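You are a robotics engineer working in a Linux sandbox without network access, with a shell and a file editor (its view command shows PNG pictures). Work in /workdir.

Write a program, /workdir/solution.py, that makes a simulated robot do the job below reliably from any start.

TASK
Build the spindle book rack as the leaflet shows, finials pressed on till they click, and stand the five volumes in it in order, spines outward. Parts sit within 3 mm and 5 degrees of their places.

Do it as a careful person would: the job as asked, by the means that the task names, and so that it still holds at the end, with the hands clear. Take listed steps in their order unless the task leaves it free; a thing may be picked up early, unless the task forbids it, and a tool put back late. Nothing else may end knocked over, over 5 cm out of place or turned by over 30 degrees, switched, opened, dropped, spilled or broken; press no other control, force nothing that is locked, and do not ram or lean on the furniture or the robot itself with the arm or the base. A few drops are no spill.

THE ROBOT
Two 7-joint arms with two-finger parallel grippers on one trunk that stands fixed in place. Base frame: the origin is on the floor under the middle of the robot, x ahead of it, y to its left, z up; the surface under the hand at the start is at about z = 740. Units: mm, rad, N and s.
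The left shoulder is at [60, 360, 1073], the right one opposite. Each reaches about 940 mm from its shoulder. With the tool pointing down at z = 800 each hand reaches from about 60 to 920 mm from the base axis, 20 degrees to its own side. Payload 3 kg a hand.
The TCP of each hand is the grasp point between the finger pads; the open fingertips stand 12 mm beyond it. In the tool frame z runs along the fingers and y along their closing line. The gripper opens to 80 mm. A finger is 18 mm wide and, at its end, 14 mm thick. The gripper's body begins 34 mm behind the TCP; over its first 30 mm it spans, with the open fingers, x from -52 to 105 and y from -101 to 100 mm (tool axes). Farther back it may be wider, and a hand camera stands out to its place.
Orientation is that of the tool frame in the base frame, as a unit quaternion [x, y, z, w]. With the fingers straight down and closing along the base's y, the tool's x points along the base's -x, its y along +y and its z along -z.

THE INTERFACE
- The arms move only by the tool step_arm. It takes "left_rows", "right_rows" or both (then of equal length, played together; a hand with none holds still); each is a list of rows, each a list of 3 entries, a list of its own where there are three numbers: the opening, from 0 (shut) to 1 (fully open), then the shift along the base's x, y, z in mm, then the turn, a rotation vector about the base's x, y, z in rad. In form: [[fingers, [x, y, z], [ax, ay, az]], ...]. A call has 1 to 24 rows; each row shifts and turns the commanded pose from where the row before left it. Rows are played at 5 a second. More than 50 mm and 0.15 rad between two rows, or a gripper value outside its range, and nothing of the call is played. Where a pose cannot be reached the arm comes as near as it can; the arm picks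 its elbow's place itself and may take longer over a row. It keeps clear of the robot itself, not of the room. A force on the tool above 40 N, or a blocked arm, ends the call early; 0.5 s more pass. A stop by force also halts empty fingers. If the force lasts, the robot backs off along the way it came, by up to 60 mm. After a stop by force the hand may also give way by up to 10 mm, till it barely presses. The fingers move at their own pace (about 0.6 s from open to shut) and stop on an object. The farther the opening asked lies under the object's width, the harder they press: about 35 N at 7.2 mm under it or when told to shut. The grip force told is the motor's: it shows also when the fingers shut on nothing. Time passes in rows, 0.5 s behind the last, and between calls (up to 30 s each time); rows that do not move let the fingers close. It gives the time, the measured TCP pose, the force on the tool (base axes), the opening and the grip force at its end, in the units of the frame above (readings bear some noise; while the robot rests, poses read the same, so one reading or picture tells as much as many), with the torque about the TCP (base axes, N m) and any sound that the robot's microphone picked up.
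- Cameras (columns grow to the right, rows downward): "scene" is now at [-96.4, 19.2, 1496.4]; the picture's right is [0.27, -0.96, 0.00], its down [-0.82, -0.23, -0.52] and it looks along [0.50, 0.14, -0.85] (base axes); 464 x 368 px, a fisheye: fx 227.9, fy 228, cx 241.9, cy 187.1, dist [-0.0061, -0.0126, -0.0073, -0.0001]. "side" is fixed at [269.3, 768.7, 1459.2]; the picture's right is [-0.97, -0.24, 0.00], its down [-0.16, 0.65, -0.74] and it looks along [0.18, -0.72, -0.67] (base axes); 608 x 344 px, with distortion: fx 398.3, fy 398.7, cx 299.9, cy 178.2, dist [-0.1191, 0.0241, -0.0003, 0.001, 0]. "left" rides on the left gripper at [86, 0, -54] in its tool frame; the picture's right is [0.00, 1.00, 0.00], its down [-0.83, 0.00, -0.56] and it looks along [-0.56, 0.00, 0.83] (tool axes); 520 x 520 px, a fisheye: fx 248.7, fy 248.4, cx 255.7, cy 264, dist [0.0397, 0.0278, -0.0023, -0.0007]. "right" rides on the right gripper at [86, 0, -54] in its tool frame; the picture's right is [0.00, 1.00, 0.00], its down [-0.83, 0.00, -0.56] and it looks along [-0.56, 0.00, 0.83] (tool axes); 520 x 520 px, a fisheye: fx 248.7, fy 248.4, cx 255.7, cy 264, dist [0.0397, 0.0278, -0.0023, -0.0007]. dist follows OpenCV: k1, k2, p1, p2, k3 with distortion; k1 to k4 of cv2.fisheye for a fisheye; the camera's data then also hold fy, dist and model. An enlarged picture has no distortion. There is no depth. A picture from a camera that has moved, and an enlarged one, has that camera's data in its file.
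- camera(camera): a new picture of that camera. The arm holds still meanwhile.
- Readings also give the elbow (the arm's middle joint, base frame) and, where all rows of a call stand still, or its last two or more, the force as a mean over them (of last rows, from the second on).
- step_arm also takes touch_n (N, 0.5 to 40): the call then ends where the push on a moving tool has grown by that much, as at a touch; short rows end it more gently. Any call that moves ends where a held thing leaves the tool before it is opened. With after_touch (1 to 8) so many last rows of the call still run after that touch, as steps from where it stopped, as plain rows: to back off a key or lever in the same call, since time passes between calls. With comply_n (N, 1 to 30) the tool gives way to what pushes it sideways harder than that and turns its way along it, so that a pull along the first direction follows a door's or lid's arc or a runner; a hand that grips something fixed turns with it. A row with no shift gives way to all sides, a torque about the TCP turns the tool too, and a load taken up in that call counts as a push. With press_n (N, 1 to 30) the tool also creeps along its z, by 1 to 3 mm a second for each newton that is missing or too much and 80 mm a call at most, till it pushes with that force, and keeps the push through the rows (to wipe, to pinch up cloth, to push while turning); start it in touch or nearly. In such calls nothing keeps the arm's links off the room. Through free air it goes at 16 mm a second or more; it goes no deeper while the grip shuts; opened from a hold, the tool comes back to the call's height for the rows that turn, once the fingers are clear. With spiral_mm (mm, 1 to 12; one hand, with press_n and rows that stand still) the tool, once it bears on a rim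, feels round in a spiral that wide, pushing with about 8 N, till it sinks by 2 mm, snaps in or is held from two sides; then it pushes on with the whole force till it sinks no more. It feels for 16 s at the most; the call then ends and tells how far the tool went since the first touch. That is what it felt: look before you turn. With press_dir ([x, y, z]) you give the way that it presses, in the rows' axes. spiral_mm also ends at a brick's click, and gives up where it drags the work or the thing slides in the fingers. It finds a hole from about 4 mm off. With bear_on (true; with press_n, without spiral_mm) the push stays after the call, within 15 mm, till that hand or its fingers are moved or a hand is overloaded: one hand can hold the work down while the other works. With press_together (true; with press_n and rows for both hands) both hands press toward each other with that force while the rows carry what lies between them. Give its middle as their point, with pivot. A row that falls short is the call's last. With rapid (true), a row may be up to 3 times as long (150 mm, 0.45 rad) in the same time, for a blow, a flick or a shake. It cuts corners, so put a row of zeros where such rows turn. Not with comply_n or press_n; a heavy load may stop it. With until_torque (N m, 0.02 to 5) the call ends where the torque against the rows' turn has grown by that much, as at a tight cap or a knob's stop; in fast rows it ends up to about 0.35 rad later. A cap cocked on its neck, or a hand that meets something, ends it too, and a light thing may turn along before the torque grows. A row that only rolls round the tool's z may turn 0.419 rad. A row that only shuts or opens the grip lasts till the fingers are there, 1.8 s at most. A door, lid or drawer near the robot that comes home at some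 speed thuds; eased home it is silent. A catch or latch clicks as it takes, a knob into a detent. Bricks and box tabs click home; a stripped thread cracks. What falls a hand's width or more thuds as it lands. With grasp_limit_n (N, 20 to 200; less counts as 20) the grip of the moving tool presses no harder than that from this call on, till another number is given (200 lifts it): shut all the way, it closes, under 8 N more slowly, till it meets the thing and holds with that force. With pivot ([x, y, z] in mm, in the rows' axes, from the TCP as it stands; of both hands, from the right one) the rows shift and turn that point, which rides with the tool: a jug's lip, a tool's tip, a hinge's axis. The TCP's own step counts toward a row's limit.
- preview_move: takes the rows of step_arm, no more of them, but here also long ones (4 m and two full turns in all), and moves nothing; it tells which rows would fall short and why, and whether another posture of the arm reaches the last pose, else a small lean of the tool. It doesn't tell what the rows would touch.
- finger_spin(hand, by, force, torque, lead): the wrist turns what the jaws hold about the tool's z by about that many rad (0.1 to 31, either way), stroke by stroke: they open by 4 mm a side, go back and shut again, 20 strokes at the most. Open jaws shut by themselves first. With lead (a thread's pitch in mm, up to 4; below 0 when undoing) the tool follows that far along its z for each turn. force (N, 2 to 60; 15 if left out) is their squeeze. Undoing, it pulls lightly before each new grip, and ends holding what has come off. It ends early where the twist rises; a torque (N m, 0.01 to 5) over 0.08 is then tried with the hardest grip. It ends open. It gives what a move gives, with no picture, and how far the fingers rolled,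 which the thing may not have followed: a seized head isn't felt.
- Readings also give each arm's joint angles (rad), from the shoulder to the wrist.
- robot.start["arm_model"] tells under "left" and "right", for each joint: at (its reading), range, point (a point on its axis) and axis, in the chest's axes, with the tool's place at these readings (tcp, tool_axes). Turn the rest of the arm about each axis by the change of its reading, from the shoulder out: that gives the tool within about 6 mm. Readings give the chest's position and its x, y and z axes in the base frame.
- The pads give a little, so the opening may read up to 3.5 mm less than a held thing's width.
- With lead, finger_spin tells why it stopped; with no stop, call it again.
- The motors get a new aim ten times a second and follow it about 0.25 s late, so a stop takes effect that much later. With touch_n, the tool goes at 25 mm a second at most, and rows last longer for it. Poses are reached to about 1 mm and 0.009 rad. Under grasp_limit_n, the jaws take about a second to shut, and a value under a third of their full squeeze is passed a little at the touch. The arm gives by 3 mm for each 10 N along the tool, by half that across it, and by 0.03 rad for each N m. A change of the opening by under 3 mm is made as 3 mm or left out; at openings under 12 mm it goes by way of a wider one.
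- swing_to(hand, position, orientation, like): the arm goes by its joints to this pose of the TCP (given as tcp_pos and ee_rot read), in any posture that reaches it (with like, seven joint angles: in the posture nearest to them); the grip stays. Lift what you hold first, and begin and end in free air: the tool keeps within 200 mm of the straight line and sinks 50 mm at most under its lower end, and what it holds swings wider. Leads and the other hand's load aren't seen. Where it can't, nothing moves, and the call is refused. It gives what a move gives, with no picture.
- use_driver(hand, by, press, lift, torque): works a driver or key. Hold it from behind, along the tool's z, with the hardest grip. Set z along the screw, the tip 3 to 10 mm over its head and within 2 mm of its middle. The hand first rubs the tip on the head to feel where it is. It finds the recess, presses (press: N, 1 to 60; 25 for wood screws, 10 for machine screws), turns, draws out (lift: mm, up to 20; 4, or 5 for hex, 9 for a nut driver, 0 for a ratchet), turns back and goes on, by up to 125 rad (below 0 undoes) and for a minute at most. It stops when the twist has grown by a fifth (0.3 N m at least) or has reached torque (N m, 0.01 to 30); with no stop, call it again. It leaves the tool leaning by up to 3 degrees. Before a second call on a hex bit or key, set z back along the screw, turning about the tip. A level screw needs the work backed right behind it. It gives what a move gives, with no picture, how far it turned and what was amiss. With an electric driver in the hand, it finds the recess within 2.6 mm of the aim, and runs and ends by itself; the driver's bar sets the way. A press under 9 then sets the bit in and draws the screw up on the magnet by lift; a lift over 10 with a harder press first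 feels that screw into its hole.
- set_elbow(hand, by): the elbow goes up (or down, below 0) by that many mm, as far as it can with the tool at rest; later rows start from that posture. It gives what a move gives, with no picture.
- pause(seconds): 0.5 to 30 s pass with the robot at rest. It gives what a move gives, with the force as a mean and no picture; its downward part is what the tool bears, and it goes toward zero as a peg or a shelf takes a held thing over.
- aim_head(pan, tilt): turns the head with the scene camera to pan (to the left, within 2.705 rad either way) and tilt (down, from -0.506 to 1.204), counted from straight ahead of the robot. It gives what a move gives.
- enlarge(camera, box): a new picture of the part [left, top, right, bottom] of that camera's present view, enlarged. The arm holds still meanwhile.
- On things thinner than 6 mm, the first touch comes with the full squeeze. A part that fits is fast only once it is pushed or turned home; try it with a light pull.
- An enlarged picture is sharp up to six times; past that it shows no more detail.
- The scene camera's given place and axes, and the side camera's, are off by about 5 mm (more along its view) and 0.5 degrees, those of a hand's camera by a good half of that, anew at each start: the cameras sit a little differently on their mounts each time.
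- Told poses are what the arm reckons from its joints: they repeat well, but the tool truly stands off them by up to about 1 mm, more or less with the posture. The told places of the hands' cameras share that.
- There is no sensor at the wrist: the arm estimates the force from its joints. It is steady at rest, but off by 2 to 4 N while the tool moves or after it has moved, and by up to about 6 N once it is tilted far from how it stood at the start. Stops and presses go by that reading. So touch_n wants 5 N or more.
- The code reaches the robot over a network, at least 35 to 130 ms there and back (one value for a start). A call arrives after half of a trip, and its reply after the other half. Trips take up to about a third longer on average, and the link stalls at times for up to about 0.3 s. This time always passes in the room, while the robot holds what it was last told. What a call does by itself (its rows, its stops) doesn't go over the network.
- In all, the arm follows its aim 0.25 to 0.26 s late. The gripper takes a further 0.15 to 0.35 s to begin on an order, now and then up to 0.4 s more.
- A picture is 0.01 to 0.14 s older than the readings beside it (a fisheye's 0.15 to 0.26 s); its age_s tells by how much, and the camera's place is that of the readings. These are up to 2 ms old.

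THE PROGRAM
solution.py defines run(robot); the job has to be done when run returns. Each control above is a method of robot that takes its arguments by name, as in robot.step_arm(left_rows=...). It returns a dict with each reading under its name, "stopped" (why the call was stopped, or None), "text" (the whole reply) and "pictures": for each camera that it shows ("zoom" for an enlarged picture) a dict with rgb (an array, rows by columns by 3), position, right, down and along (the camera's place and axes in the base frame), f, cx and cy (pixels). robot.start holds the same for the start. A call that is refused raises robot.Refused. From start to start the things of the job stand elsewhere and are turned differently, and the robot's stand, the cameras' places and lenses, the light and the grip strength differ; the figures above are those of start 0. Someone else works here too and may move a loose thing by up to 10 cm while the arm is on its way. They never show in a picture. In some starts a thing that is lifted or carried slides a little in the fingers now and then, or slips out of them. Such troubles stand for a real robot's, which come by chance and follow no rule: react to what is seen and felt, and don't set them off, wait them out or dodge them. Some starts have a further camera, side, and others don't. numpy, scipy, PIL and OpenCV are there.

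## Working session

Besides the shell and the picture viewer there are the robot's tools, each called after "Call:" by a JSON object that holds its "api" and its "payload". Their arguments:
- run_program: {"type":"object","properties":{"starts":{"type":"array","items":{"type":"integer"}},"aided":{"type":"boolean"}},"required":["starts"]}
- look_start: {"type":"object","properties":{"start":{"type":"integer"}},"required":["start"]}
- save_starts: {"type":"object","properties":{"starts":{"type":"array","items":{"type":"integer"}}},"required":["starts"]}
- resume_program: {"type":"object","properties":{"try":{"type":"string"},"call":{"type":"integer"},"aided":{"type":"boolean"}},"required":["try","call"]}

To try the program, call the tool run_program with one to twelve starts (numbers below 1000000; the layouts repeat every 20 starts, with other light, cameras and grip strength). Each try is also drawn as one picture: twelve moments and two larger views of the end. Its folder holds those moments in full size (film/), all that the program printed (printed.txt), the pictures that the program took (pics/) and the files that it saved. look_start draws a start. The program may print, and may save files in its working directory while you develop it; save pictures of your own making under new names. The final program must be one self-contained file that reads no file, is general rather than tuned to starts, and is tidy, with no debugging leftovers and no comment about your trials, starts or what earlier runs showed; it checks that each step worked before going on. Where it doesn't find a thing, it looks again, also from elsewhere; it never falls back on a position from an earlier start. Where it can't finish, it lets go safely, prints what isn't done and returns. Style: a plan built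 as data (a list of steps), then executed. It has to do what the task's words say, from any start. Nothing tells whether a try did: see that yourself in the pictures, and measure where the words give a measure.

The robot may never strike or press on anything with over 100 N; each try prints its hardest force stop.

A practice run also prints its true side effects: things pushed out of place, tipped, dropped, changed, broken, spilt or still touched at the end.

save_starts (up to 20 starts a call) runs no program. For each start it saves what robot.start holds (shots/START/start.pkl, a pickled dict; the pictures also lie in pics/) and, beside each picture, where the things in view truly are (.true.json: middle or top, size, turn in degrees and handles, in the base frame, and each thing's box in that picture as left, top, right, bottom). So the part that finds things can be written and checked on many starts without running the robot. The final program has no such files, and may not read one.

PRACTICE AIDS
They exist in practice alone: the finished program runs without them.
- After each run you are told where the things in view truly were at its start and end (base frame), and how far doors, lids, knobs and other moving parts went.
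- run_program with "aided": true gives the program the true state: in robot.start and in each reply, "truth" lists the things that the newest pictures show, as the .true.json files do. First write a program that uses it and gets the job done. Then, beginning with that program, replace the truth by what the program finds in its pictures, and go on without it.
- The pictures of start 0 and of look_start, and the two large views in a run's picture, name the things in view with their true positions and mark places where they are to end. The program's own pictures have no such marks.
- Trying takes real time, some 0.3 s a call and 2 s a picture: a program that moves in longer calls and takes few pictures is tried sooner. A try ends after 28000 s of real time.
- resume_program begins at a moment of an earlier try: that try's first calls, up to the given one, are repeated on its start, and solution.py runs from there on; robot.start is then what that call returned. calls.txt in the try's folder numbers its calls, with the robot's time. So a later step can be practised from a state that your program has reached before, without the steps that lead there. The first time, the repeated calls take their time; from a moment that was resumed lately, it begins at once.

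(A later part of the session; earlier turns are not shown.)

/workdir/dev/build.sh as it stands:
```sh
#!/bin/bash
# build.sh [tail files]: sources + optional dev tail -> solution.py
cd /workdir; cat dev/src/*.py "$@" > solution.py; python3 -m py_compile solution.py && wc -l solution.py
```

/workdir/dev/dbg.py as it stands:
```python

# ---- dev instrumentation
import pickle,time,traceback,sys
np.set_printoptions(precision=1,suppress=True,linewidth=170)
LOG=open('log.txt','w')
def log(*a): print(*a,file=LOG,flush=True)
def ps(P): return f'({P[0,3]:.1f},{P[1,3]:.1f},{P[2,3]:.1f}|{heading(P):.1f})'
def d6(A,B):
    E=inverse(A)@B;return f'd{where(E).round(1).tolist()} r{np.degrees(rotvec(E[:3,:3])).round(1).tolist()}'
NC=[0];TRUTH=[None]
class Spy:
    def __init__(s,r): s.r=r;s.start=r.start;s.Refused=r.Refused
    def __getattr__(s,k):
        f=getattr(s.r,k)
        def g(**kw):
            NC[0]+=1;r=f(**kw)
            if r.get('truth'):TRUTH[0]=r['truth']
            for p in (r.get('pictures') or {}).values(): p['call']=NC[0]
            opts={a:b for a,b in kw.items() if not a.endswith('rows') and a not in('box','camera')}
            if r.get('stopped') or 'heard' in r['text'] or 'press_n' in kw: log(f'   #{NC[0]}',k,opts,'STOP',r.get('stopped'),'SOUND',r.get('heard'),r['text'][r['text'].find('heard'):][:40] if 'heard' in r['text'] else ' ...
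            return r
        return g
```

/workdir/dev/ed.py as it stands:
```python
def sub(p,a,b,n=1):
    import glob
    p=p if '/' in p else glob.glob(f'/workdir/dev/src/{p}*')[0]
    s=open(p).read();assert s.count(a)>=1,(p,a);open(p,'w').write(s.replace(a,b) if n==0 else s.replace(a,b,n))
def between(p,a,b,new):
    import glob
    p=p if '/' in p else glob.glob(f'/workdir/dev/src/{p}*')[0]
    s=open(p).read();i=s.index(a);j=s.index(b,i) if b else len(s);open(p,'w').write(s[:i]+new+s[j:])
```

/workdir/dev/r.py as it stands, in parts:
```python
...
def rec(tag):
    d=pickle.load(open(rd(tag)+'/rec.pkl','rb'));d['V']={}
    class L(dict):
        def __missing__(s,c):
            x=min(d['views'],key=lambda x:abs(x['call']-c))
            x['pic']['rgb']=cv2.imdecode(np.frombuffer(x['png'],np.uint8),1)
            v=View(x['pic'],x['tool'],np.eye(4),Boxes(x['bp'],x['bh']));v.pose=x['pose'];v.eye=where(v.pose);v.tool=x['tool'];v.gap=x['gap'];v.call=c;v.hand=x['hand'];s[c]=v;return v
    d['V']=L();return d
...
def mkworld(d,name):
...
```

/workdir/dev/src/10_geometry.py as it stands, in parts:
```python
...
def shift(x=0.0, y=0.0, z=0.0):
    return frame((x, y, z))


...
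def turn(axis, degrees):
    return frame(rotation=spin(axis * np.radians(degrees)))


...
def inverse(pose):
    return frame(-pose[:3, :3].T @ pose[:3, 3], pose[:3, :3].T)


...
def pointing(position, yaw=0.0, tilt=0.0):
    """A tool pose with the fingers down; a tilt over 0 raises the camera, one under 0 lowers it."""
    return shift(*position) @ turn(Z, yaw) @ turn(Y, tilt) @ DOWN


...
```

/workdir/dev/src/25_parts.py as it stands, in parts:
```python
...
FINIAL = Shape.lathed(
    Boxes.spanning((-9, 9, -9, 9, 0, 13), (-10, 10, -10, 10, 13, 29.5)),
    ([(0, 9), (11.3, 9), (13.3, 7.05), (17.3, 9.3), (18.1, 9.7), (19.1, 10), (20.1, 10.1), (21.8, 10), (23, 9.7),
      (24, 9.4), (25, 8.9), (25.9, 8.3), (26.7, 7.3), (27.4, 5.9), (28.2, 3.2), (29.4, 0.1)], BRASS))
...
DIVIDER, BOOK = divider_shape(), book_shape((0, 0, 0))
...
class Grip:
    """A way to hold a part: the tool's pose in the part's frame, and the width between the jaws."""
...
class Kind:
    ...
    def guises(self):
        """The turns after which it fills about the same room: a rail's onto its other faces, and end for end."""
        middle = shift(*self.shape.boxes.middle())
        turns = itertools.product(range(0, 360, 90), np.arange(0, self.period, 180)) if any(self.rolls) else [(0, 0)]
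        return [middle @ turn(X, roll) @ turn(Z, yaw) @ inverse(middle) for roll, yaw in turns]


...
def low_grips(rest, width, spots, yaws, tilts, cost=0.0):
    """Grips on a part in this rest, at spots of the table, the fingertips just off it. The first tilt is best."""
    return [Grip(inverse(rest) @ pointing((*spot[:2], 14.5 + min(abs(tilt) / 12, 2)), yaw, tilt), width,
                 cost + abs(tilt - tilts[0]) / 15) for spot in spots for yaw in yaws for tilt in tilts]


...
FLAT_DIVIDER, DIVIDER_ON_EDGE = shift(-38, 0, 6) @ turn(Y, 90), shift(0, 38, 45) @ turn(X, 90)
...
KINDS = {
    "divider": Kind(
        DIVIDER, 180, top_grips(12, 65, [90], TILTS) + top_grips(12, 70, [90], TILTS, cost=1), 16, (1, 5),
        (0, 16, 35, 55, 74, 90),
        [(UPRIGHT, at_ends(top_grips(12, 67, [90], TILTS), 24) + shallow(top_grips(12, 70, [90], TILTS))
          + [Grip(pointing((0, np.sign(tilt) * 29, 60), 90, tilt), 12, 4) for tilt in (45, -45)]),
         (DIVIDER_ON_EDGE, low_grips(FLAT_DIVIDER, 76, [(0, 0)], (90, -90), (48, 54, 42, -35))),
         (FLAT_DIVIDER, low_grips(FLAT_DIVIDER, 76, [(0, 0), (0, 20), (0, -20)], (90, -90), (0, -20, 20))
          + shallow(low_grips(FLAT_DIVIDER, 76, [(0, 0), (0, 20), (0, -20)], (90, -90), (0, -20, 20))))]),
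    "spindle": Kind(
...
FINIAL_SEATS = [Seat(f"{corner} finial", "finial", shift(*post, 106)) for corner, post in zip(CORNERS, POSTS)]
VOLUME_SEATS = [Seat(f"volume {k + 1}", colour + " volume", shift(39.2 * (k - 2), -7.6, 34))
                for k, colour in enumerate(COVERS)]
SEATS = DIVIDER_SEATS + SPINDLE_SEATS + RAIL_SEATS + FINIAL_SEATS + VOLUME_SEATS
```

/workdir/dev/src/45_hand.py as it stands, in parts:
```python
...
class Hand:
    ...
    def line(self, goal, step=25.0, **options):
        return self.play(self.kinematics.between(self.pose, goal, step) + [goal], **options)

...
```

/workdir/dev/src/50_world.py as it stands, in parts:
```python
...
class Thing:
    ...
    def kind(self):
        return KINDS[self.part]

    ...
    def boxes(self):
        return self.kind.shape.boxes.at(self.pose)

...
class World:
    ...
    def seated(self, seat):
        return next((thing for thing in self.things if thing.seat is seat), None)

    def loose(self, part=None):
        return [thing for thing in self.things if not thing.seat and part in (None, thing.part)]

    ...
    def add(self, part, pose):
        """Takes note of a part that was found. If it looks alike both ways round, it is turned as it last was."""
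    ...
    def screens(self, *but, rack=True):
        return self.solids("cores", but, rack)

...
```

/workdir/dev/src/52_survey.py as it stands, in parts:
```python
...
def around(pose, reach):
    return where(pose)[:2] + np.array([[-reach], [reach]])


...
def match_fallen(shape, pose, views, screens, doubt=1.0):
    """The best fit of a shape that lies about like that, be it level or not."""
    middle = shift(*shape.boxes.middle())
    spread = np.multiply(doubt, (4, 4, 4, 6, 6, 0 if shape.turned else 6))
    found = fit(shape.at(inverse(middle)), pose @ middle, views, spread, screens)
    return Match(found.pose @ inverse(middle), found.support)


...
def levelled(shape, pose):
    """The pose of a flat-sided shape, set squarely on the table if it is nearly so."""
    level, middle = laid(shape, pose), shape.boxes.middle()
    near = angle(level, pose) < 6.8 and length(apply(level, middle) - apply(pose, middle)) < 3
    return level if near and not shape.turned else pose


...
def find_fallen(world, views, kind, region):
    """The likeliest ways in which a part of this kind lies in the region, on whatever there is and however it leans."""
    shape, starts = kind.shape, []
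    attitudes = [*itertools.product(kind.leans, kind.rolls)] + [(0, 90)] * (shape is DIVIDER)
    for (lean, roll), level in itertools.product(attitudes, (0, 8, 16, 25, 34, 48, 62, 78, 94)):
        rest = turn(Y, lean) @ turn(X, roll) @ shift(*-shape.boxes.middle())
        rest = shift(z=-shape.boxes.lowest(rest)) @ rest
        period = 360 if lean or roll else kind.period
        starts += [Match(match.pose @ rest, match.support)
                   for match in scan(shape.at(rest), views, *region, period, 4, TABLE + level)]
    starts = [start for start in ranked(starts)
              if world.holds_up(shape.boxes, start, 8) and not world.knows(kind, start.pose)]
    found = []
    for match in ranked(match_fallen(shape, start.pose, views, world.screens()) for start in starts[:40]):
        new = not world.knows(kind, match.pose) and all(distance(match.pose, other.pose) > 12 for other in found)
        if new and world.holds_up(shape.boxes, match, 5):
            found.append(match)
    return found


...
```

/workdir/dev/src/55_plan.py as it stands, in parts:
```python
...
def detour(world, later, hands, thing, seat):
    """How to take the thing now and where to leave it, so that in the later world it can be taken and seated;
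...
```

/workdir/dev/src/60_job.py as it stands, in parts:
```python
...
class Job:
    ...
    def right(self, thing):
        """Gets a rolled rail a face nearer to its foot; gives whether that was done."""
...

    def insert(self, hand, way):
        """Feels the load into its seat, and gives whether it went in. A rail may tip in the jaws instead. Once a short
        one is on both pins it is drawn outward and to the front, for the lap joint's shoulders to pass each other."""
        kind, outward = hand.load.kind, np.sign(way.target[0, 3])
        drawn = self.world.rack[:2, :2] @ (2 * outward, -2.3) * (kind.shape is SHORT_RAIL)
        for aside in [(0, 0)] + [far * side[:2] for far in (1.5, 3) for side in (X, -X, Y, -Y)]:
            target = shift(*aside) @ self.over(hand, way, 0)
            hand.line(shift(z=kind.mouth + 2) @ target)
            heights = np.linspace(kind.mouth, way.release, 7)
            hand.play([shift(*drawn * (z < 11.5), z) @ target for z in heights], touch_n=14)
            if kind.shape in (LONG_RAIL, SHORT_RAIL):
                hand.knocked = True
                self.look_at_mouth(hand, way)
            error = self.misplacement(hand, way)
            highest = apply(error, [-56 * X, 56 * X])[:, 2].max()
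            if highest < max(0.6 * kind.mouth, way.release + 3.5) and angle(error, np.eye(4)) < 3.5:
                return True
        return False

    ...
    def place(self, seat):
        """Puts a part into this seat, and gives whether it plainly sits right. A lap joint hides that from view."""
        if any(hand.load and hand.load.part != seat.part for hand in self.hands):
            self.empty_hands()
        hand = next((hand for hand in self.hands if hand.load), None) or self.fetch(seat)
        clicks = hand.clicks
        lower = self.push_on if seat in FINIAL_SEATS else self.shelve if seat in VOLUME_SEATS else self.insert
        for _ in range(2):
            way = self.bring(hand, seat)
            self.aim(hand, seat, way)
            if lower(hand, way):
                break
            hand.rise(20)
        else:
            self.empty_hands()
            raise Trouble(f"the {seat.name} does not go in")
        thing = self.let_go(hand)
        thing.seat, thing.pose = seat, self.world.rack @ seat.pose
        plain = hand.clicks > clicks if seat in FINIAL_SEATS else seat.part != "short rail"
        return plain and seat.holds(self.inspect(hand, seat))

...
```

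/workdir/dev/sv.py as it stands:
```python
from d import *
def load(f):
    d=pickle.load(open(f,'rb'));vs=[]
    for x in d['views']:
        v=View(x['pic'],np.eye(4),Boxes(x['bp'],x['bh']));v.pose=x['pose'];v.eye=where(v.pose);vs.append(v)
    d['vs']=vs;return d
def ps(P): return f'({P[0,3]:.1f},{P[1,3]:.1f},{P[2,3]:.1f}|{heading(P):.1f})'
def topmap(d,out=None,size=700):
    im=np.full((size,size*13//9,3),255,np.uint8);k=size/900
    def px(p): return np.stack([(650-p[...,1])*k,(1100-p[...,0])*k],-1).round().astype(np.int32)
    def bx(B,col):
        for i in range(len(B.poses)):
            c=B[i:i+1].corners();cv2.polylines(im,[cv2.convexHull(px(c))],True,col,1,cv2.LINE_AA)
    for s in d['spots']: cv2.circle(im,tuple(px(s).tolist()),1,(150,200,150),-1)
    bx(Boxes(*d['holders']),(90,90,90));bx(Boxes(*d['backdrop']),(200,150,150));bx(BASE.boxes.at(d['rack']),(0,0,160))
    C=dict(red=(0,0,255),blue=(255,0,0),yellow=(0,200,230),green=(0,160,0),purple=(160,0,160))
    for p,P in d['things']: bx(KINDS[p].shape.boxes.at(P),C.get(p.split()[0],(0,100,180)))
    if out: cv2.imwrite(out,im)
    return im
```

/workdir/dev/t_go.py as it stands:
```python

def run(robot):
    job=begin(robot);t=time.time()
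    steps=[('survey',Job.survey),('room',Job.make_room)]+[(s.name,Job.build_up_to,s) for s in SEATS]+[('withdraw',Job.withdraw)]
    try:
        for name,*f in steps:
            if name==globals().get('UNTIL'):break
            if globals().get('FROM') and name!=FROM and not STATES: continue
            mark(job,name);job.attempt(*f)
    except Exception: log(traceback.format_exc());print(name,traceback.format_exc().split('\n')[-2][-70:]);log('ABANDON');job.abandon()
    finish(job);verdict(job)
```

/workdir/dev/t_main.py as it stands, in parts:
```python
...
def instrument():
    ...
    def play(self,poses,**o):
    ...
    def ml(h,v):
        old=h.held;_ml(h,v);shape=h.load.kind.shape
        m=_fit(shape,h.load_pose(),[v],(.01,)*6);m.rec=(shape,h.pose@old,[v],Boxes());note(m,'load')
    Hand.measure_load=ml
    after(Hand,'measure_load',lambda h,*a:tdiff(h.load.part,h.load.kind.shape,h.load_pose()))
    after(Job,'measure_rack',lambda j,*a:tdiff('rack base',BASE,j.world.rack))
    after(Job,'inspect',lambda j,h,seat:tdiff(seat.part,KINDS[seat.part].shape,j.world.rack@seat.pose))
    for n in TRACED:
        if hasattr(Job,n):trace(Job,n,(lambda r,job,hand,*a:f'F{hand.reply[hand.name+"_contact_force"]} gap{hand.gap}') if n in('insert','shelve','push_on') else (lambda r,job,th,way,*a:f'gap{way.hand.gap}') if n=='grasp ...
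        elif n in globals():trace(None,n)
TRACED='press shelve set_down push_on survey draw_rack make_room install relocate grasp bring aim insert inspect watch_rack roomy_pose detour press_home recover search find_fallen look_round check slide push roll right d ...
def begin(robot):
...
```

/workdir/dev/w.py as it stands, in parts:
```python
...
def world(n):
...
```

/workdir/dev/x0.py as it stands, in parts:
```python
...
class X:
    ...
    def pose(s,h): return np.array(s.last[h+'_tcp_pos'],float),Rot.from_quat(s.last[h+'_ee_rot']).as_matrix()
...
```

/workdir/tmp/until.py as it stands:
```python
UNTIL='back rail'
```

```bash
cd /workdir && dev/py - <<'EOF'
from ed import *
sub('60','''    def insert(self, hand, way):
''','''    def slot(self, hand, way):
        """Feels a divider into its slot, and gives whether it went in. It is tipped for the near corner of its foot to
        enter first, and that is drawn to the slot's end before the far corner follows."""
        place = self.world.rack @ way.target
        near = -np.sign(place[0, 1])
        stages = [(41.5, 18, 4), (41.5, 12, 4), (47.5, 12, 4), (47, 11, 0), (45.3, 8, 0), (45, way.release, 0)]
        path = [step for a, b in zip(stages, stages[1:]) for step in np.linspace(a, b, 4, endpoint=False)] + stages[-1:]
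        for aside in (0, 1.3, -1.3, 2.6, -2.6):
            tools = [place @ shift(aside, near * y, z) @ turn(X, -near * tilt) @ shift(y=-near * 45) @ inverse(hand.held)
                     for y, z, tilt in path]
            hand.line(tools[0])
            hand.play(tools[1:], touch_n=10)
            if hand.pose[2, 3] - tools[-1][2, 3] < 3.5:
                hand.knocked |= hand.pose[2, 3] - tools[-1][2, 3] > 1.5
                return True
        return False

    def insert(self, hand, way):
''')
sub('60','''        lower = self.push_on if seat in FINIAL_SEATS else self.shelve if seat in VOLUME_SEATS else self.insert
''','''        lower = {DIVIDER: self.slot, FINIAL: self.push_on}.get(hand.load.kind.shape, self.insert)
        lower = self.shelve if seat in VOLUME_SEATS else lower
''')
sub('60','''        plain = hand.clicks > clicks if seat in FINIAL_SEATS else seat.part != "short rail"
''','''        plain = {"divider": not hand.knocked, "short rail": False, "finial": hand.clicks > clicks}.get(seat.part, True)
''')
sub('60','''        """Puts a part into this seat, and gives whether it plainly sits right. A lap joint hides that from view."""''',
'''        """Puts a part into this seat, and gives whether it plainly sits right. A lap joint hides that from view, and
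        a divider that met something may have tipped in its slot."""''')
sub('25','''        """The turns after which it fills about the same room: a rail's onto its other faces, and end for end."""
        middle = shift(*self.shape.boxes.middle())
        turns = itertools.product(range(0, 360, 90), np.arange(0, self.period, 180)) if any(self.rolls) else [(0, 0)]
''','''        """The turns after which it fills about the same room: onto a rail's other faces, or end for end."""
        middle = shift(*self.shape.boxes.middle())
        turns = (itertools.product(range(0, 360, 90), np.arange(0, self.period, 180)) if any(self.rolls) else
                 [(0, 0)] + [(180, 0)] * (self.shape is DIVIDER))
''')
sub('25','''         (DIVIDER_ON_EDGE, low_grips(FLAT_DIVIDER, 76, [(0, 0)], (90, -90), (48, 54, 42, -35))),
''','''         (DIVIDER_ON_EDGE, low_grips(FLAT_DIVIDER, 76, [(0, 0)], (90, -90), (48, 54, 42, -35))
          + [Grip(pointing((0, np.sign(tilt) * 31, 14), 90, tilt), 12, 4) for tilt in (135, -135)]),
''')
sub('52','''[(0, 90)] * (shape is DIVIDER)''','''[(0, 90), (0, 180)] * (shape is DIVIDER)''')
EOF
grep -n "class Shape" -B2 -A12 dev/src/20_shapes.py; grep -n "def pointing" -A6 dev/src/10_geometry.py; sed -i "s/^TRACED='press/TRACED='slot press/; s/if n in('insert',/if n in('slot','insert',/" dev/t_main.py; dev/build.sh; cat dev/t1.py | head -40
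```

```text
90-
91-
92:class Shape:
93-    """What a thing looks like and the room it takes, in its own frame."""
94-
95-    def __init__(self, boxes, edges=(), turned=(), cores=None):
96-        self.boxes = boxes
97-        self.cores = boxes.grown(-2.5) if cores is None else cores
98-        self.edges = moved(edges, np.eye(4))
99-        self.turned = list(turned)
100-
101-    @classmethod
102-    def lathed(cls, boxes, *pieces):
103-        """Each piece is a profile and its contrast."""
104-        heights, radii = np.concatenate([profile for profile, _ in pieces]).T
88:def pointing(position, yaw=0.0, tilt=0.0):
89-    """A tool pose with the fingers down; a tilt over 0 raises the camera, one under 0 lowers it."""
90-    return shift(*position) @ turn(Z, yaw) @ turn(Y, tilt) @ DOWN
91-
92-
93-class Boxes:
94-    """A set of solid boxes."""
2520 solution.py
from r import *
import sys
def case(run,state,calls,lostpos,remove,reach=110,part='divider',seat=None):
    d=rec(run);W,H=mkworld(d,state);views=[d['V'][c] for c in calls]
    for p in remove:W.things.remove(min(W.loose(part),key=lambda t:length(where(t.pose)[:2]-p)))
    for t in W.loose():
        if W.lodged(t) and length(t.boxes.middle()[:2]-lostpos)<120:
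            sh,sc=t.kind.shape,W.screens(t);s=fit(sh,t.pose,views,(1,1,1,.5,.5,.5),sc);a=best(fit(sh,t.pose@turn(Y,l),views,(2,2,1,2,5,2),sc) for l in(0,-12,12))
            print(' known',t.part,ps(t.pose),f'{s.support:.2f} {a.support:.2f} t{np.degrees(np.arccos(a.pose[2,2])):.0f}');find_leaning(W,views,t)
    F=find_fallen(W,views,KINDS[part],around(shift(*lostpos),reach))
    for m in F[:4]:print(' found',ps(m.pose),f's{m.support:.2f} t{np.degrees(np.arccos(m.pose[2,2])):.0f}')
    W.add(part,F[0].pose);return W,H
def ways(W,H,seat,part='divider'):
    for c in (2,.5,-1):
        for h in H:h.clearance=c
        for t in W.loose(part):print(c,ps(t.pose),'direct',round(direct_way(W,H,t,seat).cost,1),'take',take_costs(W,H,t,[t.pose]).round(1),'lodged',W.lodged(t),'push',round(way_to_push(W,H,t).cost,1) if not W.lodged(t) or t.pose[2,2]<.5 else '-')
if __name__=='__main__':
    W,H=case('062_start346','divider 2',(261,265,269,273),(533.7,-54.7),[(541,-248)]);ways(W,H,SEATS[1])
    W,H=case('062_start343','divider 2',(278,283,287,291),(521,-156),[(521,-156)],150);ways(W,H,SEATS[1])
```

```bash
cd /workdir && dev/py - <<'EOF'
from t1 import *
d=rec('078_start400');W,H=mkworld(d,'back left spindle')
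calls=[c for c in sorted(d['V']) if 687<c<=713];close=[c for c in sorted(d['V']) if 713<c<=730];print(calls,close)
t=W.seated(SEATS[3]);W.things.remove(t)
F=find_fallen(W,[d['V'][c] for c in calls],KINDS['divider'],around(shift(498,-387),190))
for m in F[:3]:print(ps(m.pose),round(m.support,2),round(np.degrees(np.arccos(m.pose[2,2]))))
for g in KINDS['divider'].guises():
    m=match_fallen(DIVIDER,F[0].pose@g,[d['V'][c] for c in close],W.screens(),1);print('close',ps(m.pose),round(m.support,2),round(np.degrees(np.arccos(m.pose[2,2]))))
W.add('divider',levelled(DIVIDER,F[0].pose));t=W.loose('divider')[0]
a,b=detour(W,W,H,t,SEATS[3]);print(a.cost,b.cost,ps(a.tool),a.tool[:3,2].round(2),ps(b.tool),b.tool[:3,2].round(2),b.target[:3,2].round(2))
EOF
cat > tmp/t_err.py <<'EOF'

_slot=Job.slot;_rng=np.random.default_rng(int(time.time()))
def slot_err(job,hand,way):
    e=(_rng.choice([-1,0,0,1])*0.8,_rng.choice([-2.2,-1.2,1.2,2.2]));hand.held=hand.held@shift(*e);log('  ERR',e);return _slot(job,hand,way)
Job.slot=slot_err
EOF
echo "UNTIL='back left spindle'" > tmp/until.py; dev/build.sh dev/dbg.py dev/t_main.py tmp/t_err.py tmp/until.py dev/t_go.py
```

```text
[] []
2723 solution.pyTraceback (most recent call last):
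  File "<stdin>", line 5, in <module>
  File "<string>", line 1373, in find_fallen
  File "<string>", line 756, in scan
AttributeError: 'float' object has no attribute 'astype'
```

```bash
cd /workdir && dev/build.sh && dev/py - <<'EOF'
from t1 import *
d=rec('078_start400');print(len(d['V']),[c for c in sorted(d['V']) if 600<c<800])
EOF
ls -la runs/078_start400/ | head; cat dev/r.py | head -30
```

```text
2520 solution.py
0 []
total 26776
drwxr-xr-x   4 agent agent     4096 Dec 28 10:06 .
drwxr-xr-x 263 agent agent    12288 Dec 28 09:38 ..
-rw-r--r--   1 agent agent    37886 Jan  1  1970 calls.txt
drwxr-xr-x   2 agent agent     4096 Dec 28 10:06 film
-rw-r--r--   1 agent agent  1063237 Jan  1  1970 film.png
-rw-r--r--   1 agent agent    67982 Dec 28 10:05 log.txt
drwxr-xr-x   2 agent agent    20480 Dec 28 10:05 pics
-rw-r--r--   1 agent agent       84 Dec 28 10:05 printed.txt
-rw-r--r--   1 agent agent 26052393 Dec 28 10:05 rec.pkl
from sv import *
import os
def rd(tag):
    g=sorted(glob.glob(f'/workdir/runs/{tag}*'));return g[-1]
def rec(tag):
    d=pickle.load(open(rd(tag)+'/rec.pkl','rb'));d['V']={}
    class L(dict):
        def __missing__(s,c):
            x=min(d['views'],key=lambda x:abs(x['call']-c))
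            x['pic']['rgb']=cv2.imdecode(np.frombuffer(x['png'],np.uint8),1)
            v=View(x['pic'],x['tool'],np.eye(4),Boxes(x['bp'],x['bh']));v.pose=x['pose'];v.eye=where(v.pose);v.tool=x['tool'];v.gap=x['gap'];v.call=c;v.hand=x['hand'];s[c]=v;return v
    d['V']=L();return d
def overlay(d,c,gain=1.4,dots=True):
    im=np.clip(d['V'][c].lens['rgb'][:,:,::-1]*float(gain),0,255).astype(np.uint8).copy();k=0
    for call,who,s,pts,known in d['fits']:
        if call==c:
            col=[(0,255,0),(255,0,255),(0,255,255)][k%3];k+=1
            if dots:
                for p,kn in zip(pts,known): cv2.circle(im,tuple((p*8).round().astype(int).tolist()),8,col if kn else(255,255,0),-1,cv2.LINE_AA,3)
            cv2.putText(im,f'{who} {s:.2f}',(4,16+16*k),0,.5,col)
    cv2.putText(im,f'#{c}',(4,16),0,.55,(255,255,255),2);return im
def mkworld(d,name):
    s=[s for n,s in d['states'] if n==name][-1] if isinstance(name,str) else d['states'][name][1]
    class R:start=d['start']
    W=World();hands=[Hand(R,'right'),Hand(R,'left')]
    W.rack=s['rack'];W.leaflet=s['leaflet'];W.spots=s['spots'];W.backdrop=Boxes(*s['backdrop']);W.__dict__.update(s['extra'])
    W.holders=Shape(Boxes(*s['holders'][0]),s['hedges'],cores=Boxes(*s['holders'][1]))
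    W.things=[Thing(p,P,None if k is None else SEATS[k]) for p,P,k in s['things']]
    for h,x in zip(hands,s['hands']): h.mount=x.get('mount',h.mount)
    return W,hands
```

```bash
cd /workdir && dev/py - <<'EOF'
from t1 import *
d=rec('078_start400');W,H=mkworld(d,'back left spindle');C=[x['call'] for x in d['views']]
calls=[c for c in C if 687<c<=713];close=[c for c in C if 713<c<=730];print(calls,close)
t=W.seated(SEATS[3]);W.things.remove(t)
F=find_fallen(W,[d['V'][c] for c in calls],KINDS['divider'],around(shift(498,-387),190))
for m in F[:3]:print(ps(m.pose),round(m.support,2),round(np.degrees(np.arccos(m.pose[2,2]))))
for g in KINDS['divider'].guises():
    m=match_fallen(DIVIDER,F[0].pose@g,[d['V'][c] for c in close],W.screens(),1);print('close',ps(m.pose),round(m.support,2),round(np.degrees(np.arccos(m.pose[2,2]))))
W.add('divider',levelled(DIVIDER,F[0].pose));t=W.loose('divider')[0]
a,b=detour(W,W,H,t,SEATS[3]);print(a.cost,b.cost,ps(a.tool),a.tool[:3,2].round(2),ps(b.tool),b.tool[:3,2].round(2),b.target[:3,2].round(2))
EOF
dev/build.sh dev/dbg.py dev/t_main.py tmp/t_err.py tmp/until.py dev/t_go.py
```

```text
[696, 701, 709, 713] [718, 722, 726, 730]
(444.6,-534.7,814.3|154.7) 0.71 179
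(446.3,-535.1,738.7|155.0) 0.53 2
(496.3,-241.3,748.2|90.5) 0.37 36
close (445.2,-534.5,814.2|154.0) 0.8 179
close (446.0,-534.0,738.7|154.0) 0.49 1
6.560936122130803 5.444891758755094 (432.1,-562.9,802.0|-115.3) [ 0.3   0.64 -0.71] (500.0,-436.0,816.0|-90.0) [-0.   -0.71 -0.71] [ 0. -1.  0.]
2723 solution.py
```

Call:
{"api": "run_program", "payload": {"starts": [400,402,389,390,371,329], "aided": true}}

```text
start 400: the program ran to its end; ended at 555 s after 345 calls; force stops 0; side effects: none; picture: runs/079_start400/film.png
truly, at the start (base frame, mm): rack base middle [518.0, 125.0, 757.0], turned -90.0 degrees; spindle middle [580.0, -64.0, 796.0], turned 1.0 degrees; spindle middle [581.0, -114.0, 796.0], turned 1.0 degrees; spindle middle [581.0, -164.0, 796.0], turned 1.0 degrees; spindle middle [582.0, -214.0, 796.0], turned 1.0 degrees; long rail middle [361.0, 132.0, 747.0], turned -78.0 degrees; short rail middle [299.0, 255.0, 747.0], turned 1.0 degrees; short rail middle [337.0, -110.0, 747.0], turned 163.0 degrees; divider middle [478.0, -110.0, 784.0], turned -90.0 degrees; divider middle [478.0, -158.0, 784.0], turned -90.0 degrees; divider middle [478.0, -206.0, 784.0], turned -90.0 degrees; divider middle [478.0, -254.0, 784.0], turned -90.0 degrees; red volume middle [553.0, 432.0, 817.0], turned -95.0 degrees; blue volume middle [409.0, 346.0, 817.0], turned -95.0 degrees; yellow volume middle [547.0, 366.0, 817.0], turned -95.0 degrees; green volume middle [541.0, 300.0, 817.0], turned -95.0 degrees
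truly, at the end (base frame, mm): rack base middle [498.0, 125.0, 757.0], turned -90.0 degrees; spindle middle [580.0, -64.0, 796.0], turned 1.0 degrees; spindle middle [581.0, -114.0, 796.0], turned 1.0 degrees; spindle middle [581.0, -164.0, 796.0], turned 1.0 degrees; spindle middle [582.0, -214.0, 796.0], turned 1.0 degrees; long rail middle [560.0, -371.0, 747.0], turned 180.0 degrees; short rail middle [299.0, 255.0, 747.0], turned 1.0 degrees; short rail middle [337.0, -110.0, 747.0], turned 163.0 degrees; divider middle [490.0, 184.0, 796.0], turned -90.0 degrees; divider middle [489.0, 144.0, 796.0], turned -90.0 degrees; divider middle [489.0, 105.0, 796.0], turned -90.0 degrees; divider middle [489.0, 65.0, 796.0], turned -90.0 degrees; red volume middle [553.0, 432.0, 817.0], turned -95.0 degrees; blue volume middle [409.0, 346.0, 817.0], turned -95.0 degrees; yellow volume middle [547.0, 366.0, 817.0], turned -95.0 degrees; green volume middle [541.0, 300.0, 817.0], turned -95.0 degrees
off: back left spindle:[290.5, 26.0, -12.0]t0 back right spindle:[87.5, 26.0, -12.0]t0 front left spindle:[290.5, 138.0, -12.0]t0 front right spindle:[87.5, 138.0, -12.0]t0 11 clicks 0 322 MB

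start 402: the program ran to its end; ended at 557 s after 343 calls; force stops 0; side effects: none; picture: runs/079_start402/film.png
truly, at the start (base frame, mm): rack base middle [727.0, 135.0, 757.0], turned -90.0 degrees; spindle middle [795.0, -60.0, 796.0], turned 0.0 degrees; spindle middle [795.0, -110.0, 796.0], turned 0.0 degrees; spindle middle [795.0, -160.0, 796.0], turned 0.0 degrees; spindle middle [795.0, -210.0, 796.0], turned 0.0 degrees; long rail middle [506.0, -25.0, 747.0], turned 89.0 degrees; short rail middle [494.0, 235.0, 747.0], turned 8.0 degrees; short rail middle [457.0, -10.0, 747.0], turned -179.0 degrees; divider middle [675.0, -48.0, 784.0], turned -87.0 degrees; divider middle [678.0, -96.0, 784.0], turned -87.0 degrees; divider middle [680.0, -144.0, 784.0], turned -87.0 degrees; divider middle [682.0, -192.0, 784.0], turned -87.0 degrees; red volume middle [746.0, 451.0, 817.0], turned -86.0 degrees; blue volume middle [617.0, 344.0, 817.0], turned -86.0 degrees; yellow volume middle [750.0, 385.0, 817.0], turned -86.0 degrees; green volume middle [754.0, 319.0, 817.0], turned -86.0 degrees
truly, at the end (base frame, mm): rack base middle [700.0, 135.0, 757.0], turned -89.0 degrees; spindle middle [795.0, -60.0, 796.0], turned 0.0 degrees; spindle middle [795.0, -110.0, 796.0], turned 0.0 degrees; spindle middle [795.0, -160.0, 796.0], turned 0.0 degrees; spindle middle [795.0, -210.0, 796.0], turned 0.0 degrees; long rail middle [506.0, -25.0, 747.0], turned 89.0 degrees; short rail middle [494.0, 235.0, 747.0], turned 8.0 degrees; short rail middle [457.0, -10.0, 747.0], turned -179.0 degrees; divider middle [691.0, 194.0, 796.0], turned -89.0 degrees; divider middle [692.0, 155.0, 796.0], turned -89.0 degrees;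 divider middle [692.0, 115.0, 796.0], turned -89.0 degrees; divider middle [692.0, 76.0, 796.0], turned -89.0 degrees; red volume middle [746.0, 451.0, 817.0], turned -86.0 degrees; blue volume middle [617.0, 344.0, 817.0], turned -86.0 degrees; yellow volume middle [750.0, 385.0, 817.0], turned -86.0 degrees; green volume middle [754.0, 319.0, 817.0], turned -86.0 degrees
off: back left spindle:[298.1, 35.6, -12.0]t0 back right spindle:[95.1, 35.6, -12.0]t0 front left spindle:[298.1, 147.6, -12.0]t0 front right spindle:[95.1, 147.6, -12.0]t0 11 clicks 0 318 MB

start 389: the program ran to its end; ended at 379 s after 261 calls; force stops 0; side effects: none; picture: runs/079_start389/film.png
truly, at the start (base frame, mm): rack base middle [543.0, 124.0, 757.0], turned 91.0 degrees; spindle middle [640.0, -100.0, 796.0], turned 1.0 degrees; spindle middle [641.0, -150.0, 796.0], turned 1.0 degrees; spindle middle [642.0, -200.0, 796.0], turned 1.0 degrees; spindle middle [643.0, -250.0, 796.0], turned 1.0 degrees; long rail middle [315.0, 135.0, 747.0], turned -87.0 degrees; short rail middle [409.0, 182.0, 747.0], turned 21.0 degrees; short rail middle [355.0, -95.0, 747.0], turned 94.0 degrees; divider middle [519.0, -58.0, 784.0], turned -88.0 degrees; divider middle [521.0, -106.0, 784.0], turned -88.0 degrees; divider middle [523.0, -154.0, 784.0], turned -88.0 degrees; divider middle [524.0, -202.0, 784.0], turned -88.0 degrees; red volume middle [613.0, 431.0, 817.0], turned -90.0 degrees; blue volume middle [477.0, 332.0, 817.0], turned -90.0 degrees; yellow volume middle [613.0, 365.0, 817.0], turned -90.0 degrees; green volume middle [613.0, 299.0, 817.0], turned -90.0 degrees
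truly, at the end (base frame, mm): rack base middle [543.0, 124.0, 757.0], turned 91.0 degrees; spindle middle [640.0, -100.0, 796.0], turned 1.0 degrees; spindle middle [641.0, -150.0, 796.0], turned 1.0 degrees; spindle middle [642.0, -200.0, 796.0], turned 1.0 degrees; spindle middle [643.0, -250.0, 796.0], turned 1.0 degrees; long rail middle [315.0, 135.0, 747.0], turned -87.0 degrees; short rail middle [409.0, 182.0, 747.0], turned 21.0 degrees; short rail middle [355.0, -95.0, 747.0], turned 94.0 degrees; divider middle [553.0, 64.0, 796.0], turned -89.0 degrees; divider middle [551.0, 104.0, 796.0], turned -89.0 degrees; divider middle [551.0, 143.0, 796.0], turned -89.0 degrees; divider middle [551.0, 183.0, 796.0], turned -89.0 degrees; red volume middle [613.0, 431.0, 817.0], turned -90.0 degrees; blue volume middle [477.0, 332.0, 817.0], turned -90.0 degrees; yellow volume middle [613.0, 365.0, 817.0], turned -90.0 degrees; green volume middle [613.0, 299.0, 817.0], turned -90.0 degrees
off: back left spindle:[-124.2, -149.1, -12.0]t0 back right spindle:[-327.2, -149.1, -12.0]t0 front left spindle:[-124.2, -37.1, -12.0]t0 front right spindle:[-327.2, -37.1, -12.0]t0 11 clicks 0 319 MB

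start 390: the program ran to its end; ended at 442 s after 302 calls; force stops 0; side effects: none; picture: runs/079_start390/film.png
truly, at the start (base frame, mm): rack base middle [675.0, 58.0, 757.0], turned -94.0 degrees; spindle middle [795.0, -110.0, 796.0], turned 0.0 degrees; spindle middle [795.0, -160.0, 796.0], turned 0.0 degrees; spindle middle [795.0, -210.0, 796.0], turned 0.0 degrees; spindle middle [795.0, -260.0, 796.0], turned 0.0 degrees; long rail middle [477.0, 43.0, 747.0], turned -99.0 degrees; short rail middle [546.0, 137.0, 747.0], turned 12.0 degrees; short rail middle [554.0, -26.0, 747.0], turned 5.0 degrees; divider middle [685.0, -113.0, 784.0], turned -90.0 degrees; divider middle [685.0, -161.0, 784.0], turned -90.0 degrees; divider middle [685.0, -209.0, 784.0], turned -90.0 degrees; divider middle [685.0, -257.0, 784.0], turned -90.0 degrees; red volume middle [763.0, 381.0, 817.0], turned -90.0 degrees; blue volume middle [627.0, 282.0, 817.0], turned -90.0 degrees; yellow volume middle [763.0, 315.0, 817.0], turned -90.0 degrees; green volume middle [763.0, 249.0, 817.0], turned -90.0 degrees
truly, at the end (base frame, mm): rack base middle [675.0, 58.0, 757.0], turned -94.0 degrees; spindle middle [795.0, -110.0, 796.0], turned 0.0 degrees; spindle middle [795.0, -160.0, 796.0], turned 0.0 degrees; spindle middle [795.0, -210.0, 796.0], turned 0.0 degrees; spindle middle [795.0, -260.0, 796.0], turned 0.0 degrees; long rail middle [477.0, 43.0, 747.0], turned -99.0 degrees; short rail middle [546.0, 137.0, 747.0], turned 12.0 degrees; short rail middle [554.0, -26.0, 747.0], turned 5.0 degrees; divider middle [672.0, 117.0, 796.0], turned -94.0 degrees; divider middle [668.0, 78.0, 796.0], turned -94.0 degrees; divider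 middle [666.0, 39.0, 796.0], turned -94.0 degrees; divider middle [663.0, -1.0, 796.0], turned -94.0 degrees; red volume middle [763.0, 381.0, 817.0], turned -90.0 degrees; blue volume middle [627.0, 282.0, 817.0], turned -90.0 degrees; yellow volume middle [763.0, 315.0, 817.0], turned -90.0 degrees; green volume middle [763.0, 249.0, 817.0], turned -90.0 degrees
off: back left spindle:[260.7, 75.4, -12.0]t0 back right spindle:[57.7, 75.4, -12.0]t0 front left spindle:[260.7, 187.4, -12.0]t0 front right spindle:[57.7, 187.4, -12.0]t0 11 clicks 0 315 MB

start 371: the program ran to its end; ended at 556 s after 343 calls; force stops 0; side effects: none; picture: runs/079_start371/film.png
truly, at the start (base frame, mm): rack base middle [766.0, 12.0, 757.0], turned -95.0 degrees; spindle middle [845.0, -160.0, 796.0], turned 0.0 degrees; spindle middle [845.0, -210.0, 796.0], turned 0.0 degrees; spindle middle [845.0, -260.0, 796.0], turned 0.0 degrees; spindle middle [845.0, -310.0, 796.0], turned 0.0 degrees; long rail middle [634.0, -32.0, 747.0], turned -98.0 degrees; short rail middle [569.0, -101.0, 747.0], turned 179.0 degrees; short rail middle [506.0, 39.0, 747.0], turned -175.0 degrees; divider middle [740.0, -169.0, 784.0], turned -86.0 degrees; divider middle [744.0, -216.0, 784.0], turned -86.0 degrees; divider middle [747.0, -264.0, 784.0], turned -86.0 degrees; divider middle [750.0, -312.0, 784.0], turned -86.0 degrees; red volume middle [813.0, 331.0, 817.0], turned -90.0 degrees; blue volume middle [677.0, 232.0, 817.0], turned -90.0 degrees; yellow volume middle [813.0, 265.0, 817.0], turned -90.0 degrees; green volume middle [813.0, 199.0, 817.0], turned -90.0 degrees
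truly, at the end (base frame, mm): rack base middle [735.0, 15.0, 757.0], turned -95.0 degrees; spindle middle [845.0, -160.0, 796.0], turned 0.0 degrees; spindle middle [845.0, -210.0, 796.0], turned 0.0 degrees; spindle middle [845.0, -260.0, 796.0], turned 0.0 degrees; spindle middle [845.0, -310.0, 796.0], turned 0.0 degrees; long rail middle [651.0, -490.0, 747.0], turned 165.0 degrees; short rail middle [569.0, -101.0, 747.0], turned 179.0 degrees; short rail middle [506.0, 39.0, 747.0], turned -175.0 degrees; divider middle [732.0, 75.0, 796.0], turned -95.0 degrees; divider middle [728.0, 35.0, 796.0], turned -95.0 degrees; divider middle [726.0, -4.0, 796.0], turned -95.0 degrees; divider middle [723.0, -43.0, 796.0], turned -95.0 degrees; red volume middle [813.0, 331.0, 817.0], turned -90.0 degrees; blue volume middle [677.0, 232.0, 817.0], turned -90.0 degrees; yellow volume middle [813.0, 265.0, 817.0], turned -90.0 degrees; green volume middle [813.0, 199.0, 817.0], turned -90.0 degrees
off: back left spindle:[266.2, 68.8, -12.0]t0 back right spindle:[63.2, 68.8, -12.0]t0 front left spindle:[266.2, 180.8, -12.0]t0 front right spindle:[63.2, 180.8, -12.0]t0 11 clicks 0 310 MB

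start 329: the program ran to its end; ended at 358 s after 255 calls; force stops 0; side effects: none; picture: runs/079_start329/film.png
truly, at the start (base frame, mm): rack base middle [543.0, 124.0, 757.0], turned 91.0 degrees; spindle middle [640.0, -100.0, 796.0], turned 1.0 degrees; spindle middle [641.0, -150.0, 796.0], turned 1.0 degrees; spindle middle [642.0, -200.0, 796.0], turned 1.0 degrees; spindle middle [643.0, -250.0, 796.0], turned 1.0 degrees; long rail middle [315.0, 135.0, 747.0], turned -87.0 degrees; short rail middle [409.0, 182.0, 747.0], turned 21.0 degrees; short rail middle [355.0, -95.0, 747.0], turned 94.0 degrees; divider middle [519.0, -58.0, 784.0], turned -88.0 degrees; divider middle [521.0, -106.0, 784.0], turned -88.0 degrees; divider middle [523.0, -154.0, 784.0], turned -88.0 degrees; divider middle [524.0, -202.0, 784.0], turned -88.0 degrees; red volume middle [613.0, 431.0, 817.0], turned -90.0 degrees; blue volume middle [477.0, 332.0, 817.0], turned -90.0 degrees; yellow volume middle [613.0, 365.0, 817.0], turned -90.0 degrees; green volume middle [613.0, 299.0, 817.0], turned -90.0 degrees
truly, at the end (base frame, mm): rack base middle [543.0, 124.0, 757.0], turned 91.0 degrees; spindle middle [640.0, -100.0, 796.0], turned 1.0 degrees; spindle middle [641.0, -150.0, 796.0], turned 1.0 degrees; spindle middle [642.0, -200.0, 796.0], turned 1.0 degrees; spindle middle [643.0, -250.0, 796.0], turned 1.0 degrees; long rail middle [315.0, 135.0, 747.0], turned -87.0 degrees; short rail middle [409.0, 182.0, 747.0], turned 21.0 degrees; short rail middle [355.0, -95.0, 747.0], turned 94.0 degrees; divider middle [553.0, 65.0, 796.0], turned -89.0 degrees; divider middle [551.0, 104.0, 796.0], turned -89.0 degrees;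 divider middle [551.0, 143.0, 796.0], turned -89.0 degrees; divider middle [551.0, 183.0, 796.0], turned -89.0 degrees; red volume middle [613.0, 431.0, 817.0], turned -90.0 degrees; blue volume middle [477.0, 332.0, 817.0], turned -90.0 degrees; yellow volume middle [613.0, 365.0, 817.0], turned -90.0 degrees; green volume middle [613.0, 299.0, 817.0], turned -90.0 degrees
off: back left spindle:[-124.2, -149.1, -12.0]t0 back right spindle:[-327.2, -149.1, -12.0]t0 front left spindle:[-124.2, -37.1, -12.0]t0 front right spindle:[-327.2, -37.1, -12.0]t0 11 clicks 0 313 MB
```

```bash
cd /workdir && for f in runs/079*/log.txt; do echo $f; awk '/ERR/{gsub(/np.float64/,"");printf "%s ",$0} / slot /{on=1} on&&/STOP/{match($0,/row [0-9]+/);printf "%s; ",substr($0,RSTART,RLENGTH)} on&&/-> (True|False)/{print $0;on=0} / press /{print "   PRESS"} /^ !!/{print}' $f; done
```

```text
runs/079_start329/log.txt
  ERR ((0.0), (-2.2))   -> True F[-5.4, -2.0, 2.9] gap11.5 
  ERR ((0.8), (1.2))   -> True F[-1.6, 0.0, 0.6] gap11.5 
  ERR ((-0.8), (-1.2))   -> True F[-2.6, -1.5, 0.0] gap11.5 
  ERR ((0.0), (-2.2))   -> True F[-4.2, -3.1, 2.2] gap11.5 
runs/079_start371/log.txt
  ERR ((0.0), (-2.2))   -> True F[-4.7, -0.1, 0.4] gap11.6 
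  ERR ((0.8), (-2.2))   -> True F[-4.9, -2.8, 0.5] gap11.6 
  ERR ((0.8), (2.2)) row 13;   -> True F[1.2, -2.4, 0.6] gap11.6 
   PRESS
  ERR ((-0.8), (-2.2))   -> True F[-6.3, 0.6, 0.1] gap11.6 
runs/079_start389/log.txt
  ERR ((-0.8), (-1.2))   -> True F[-1.9, 0.1, 0.6] gap11.7 
  ERR ((0.0), (-2.2))   -> True F[-3.0, 1.0, -0.4] gap11.7 
  ERR ((0.0), (1.2))   -> True F[1.5, 0.4, -1.5] gap11.7 
  ERR ((0.0), (-2.2))   -> True F[-3.0, -1.5, 0.6] gap11.7 
runs/079_start390/log.txt
  ERR ((-0.8), (-1.2))   -> True F[-4.0, -0.2, 1.9] gap11.6 
  ERR ((0.0), (-2.2))   -> True F[-5.1, -0.1, 1.5] gap11.6 
  ERR ((0.0), (1.2))   -> True F[-1.8, 0.5, 0.6] gap11.6 
  ERR ((0.0), (-2.2)) row 13; row 12;   -> True F[-4.5, -4.2, 3.1] gap11.6 
   PRESS
runs/079_start400/log.txt
 !! the long rail slipped out of the jaws
  ERR ((0.0), (-2.2))   -> True F[-4.9, -1.4, 0.8] gap11.6 
  ERR ((0.8), (1.2))   -> True F[-0.1, 0.7, -0.1] gap11.6 
  ERR ((-0.8), (-1.2))   -> True F[-3.9, 1.7, 1.3] gap11.6 
  ERR ((0.0), (-2.2))   -> True F[-5.1, 1.6, 0.7] gap11.6 
runs/079_start402/log.txt
  ERR ((-0.8), (-1.2))   -> True F[-0.1, 0.0, 0.7] gap11.5 
  ERR ((0.0), (-2.2))   -> True F[-3.2, 0.4, 2.1] gap11.5 
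   PRESS
  ERR ((0.0), (1.2))   -> True F[2.5, -0.8, 0.3] gap11.5 
   PRESS
  ERR ((0.0), (-2.2))   -> True F[-1.8, -2.0, 1.0] gap11.5 
```

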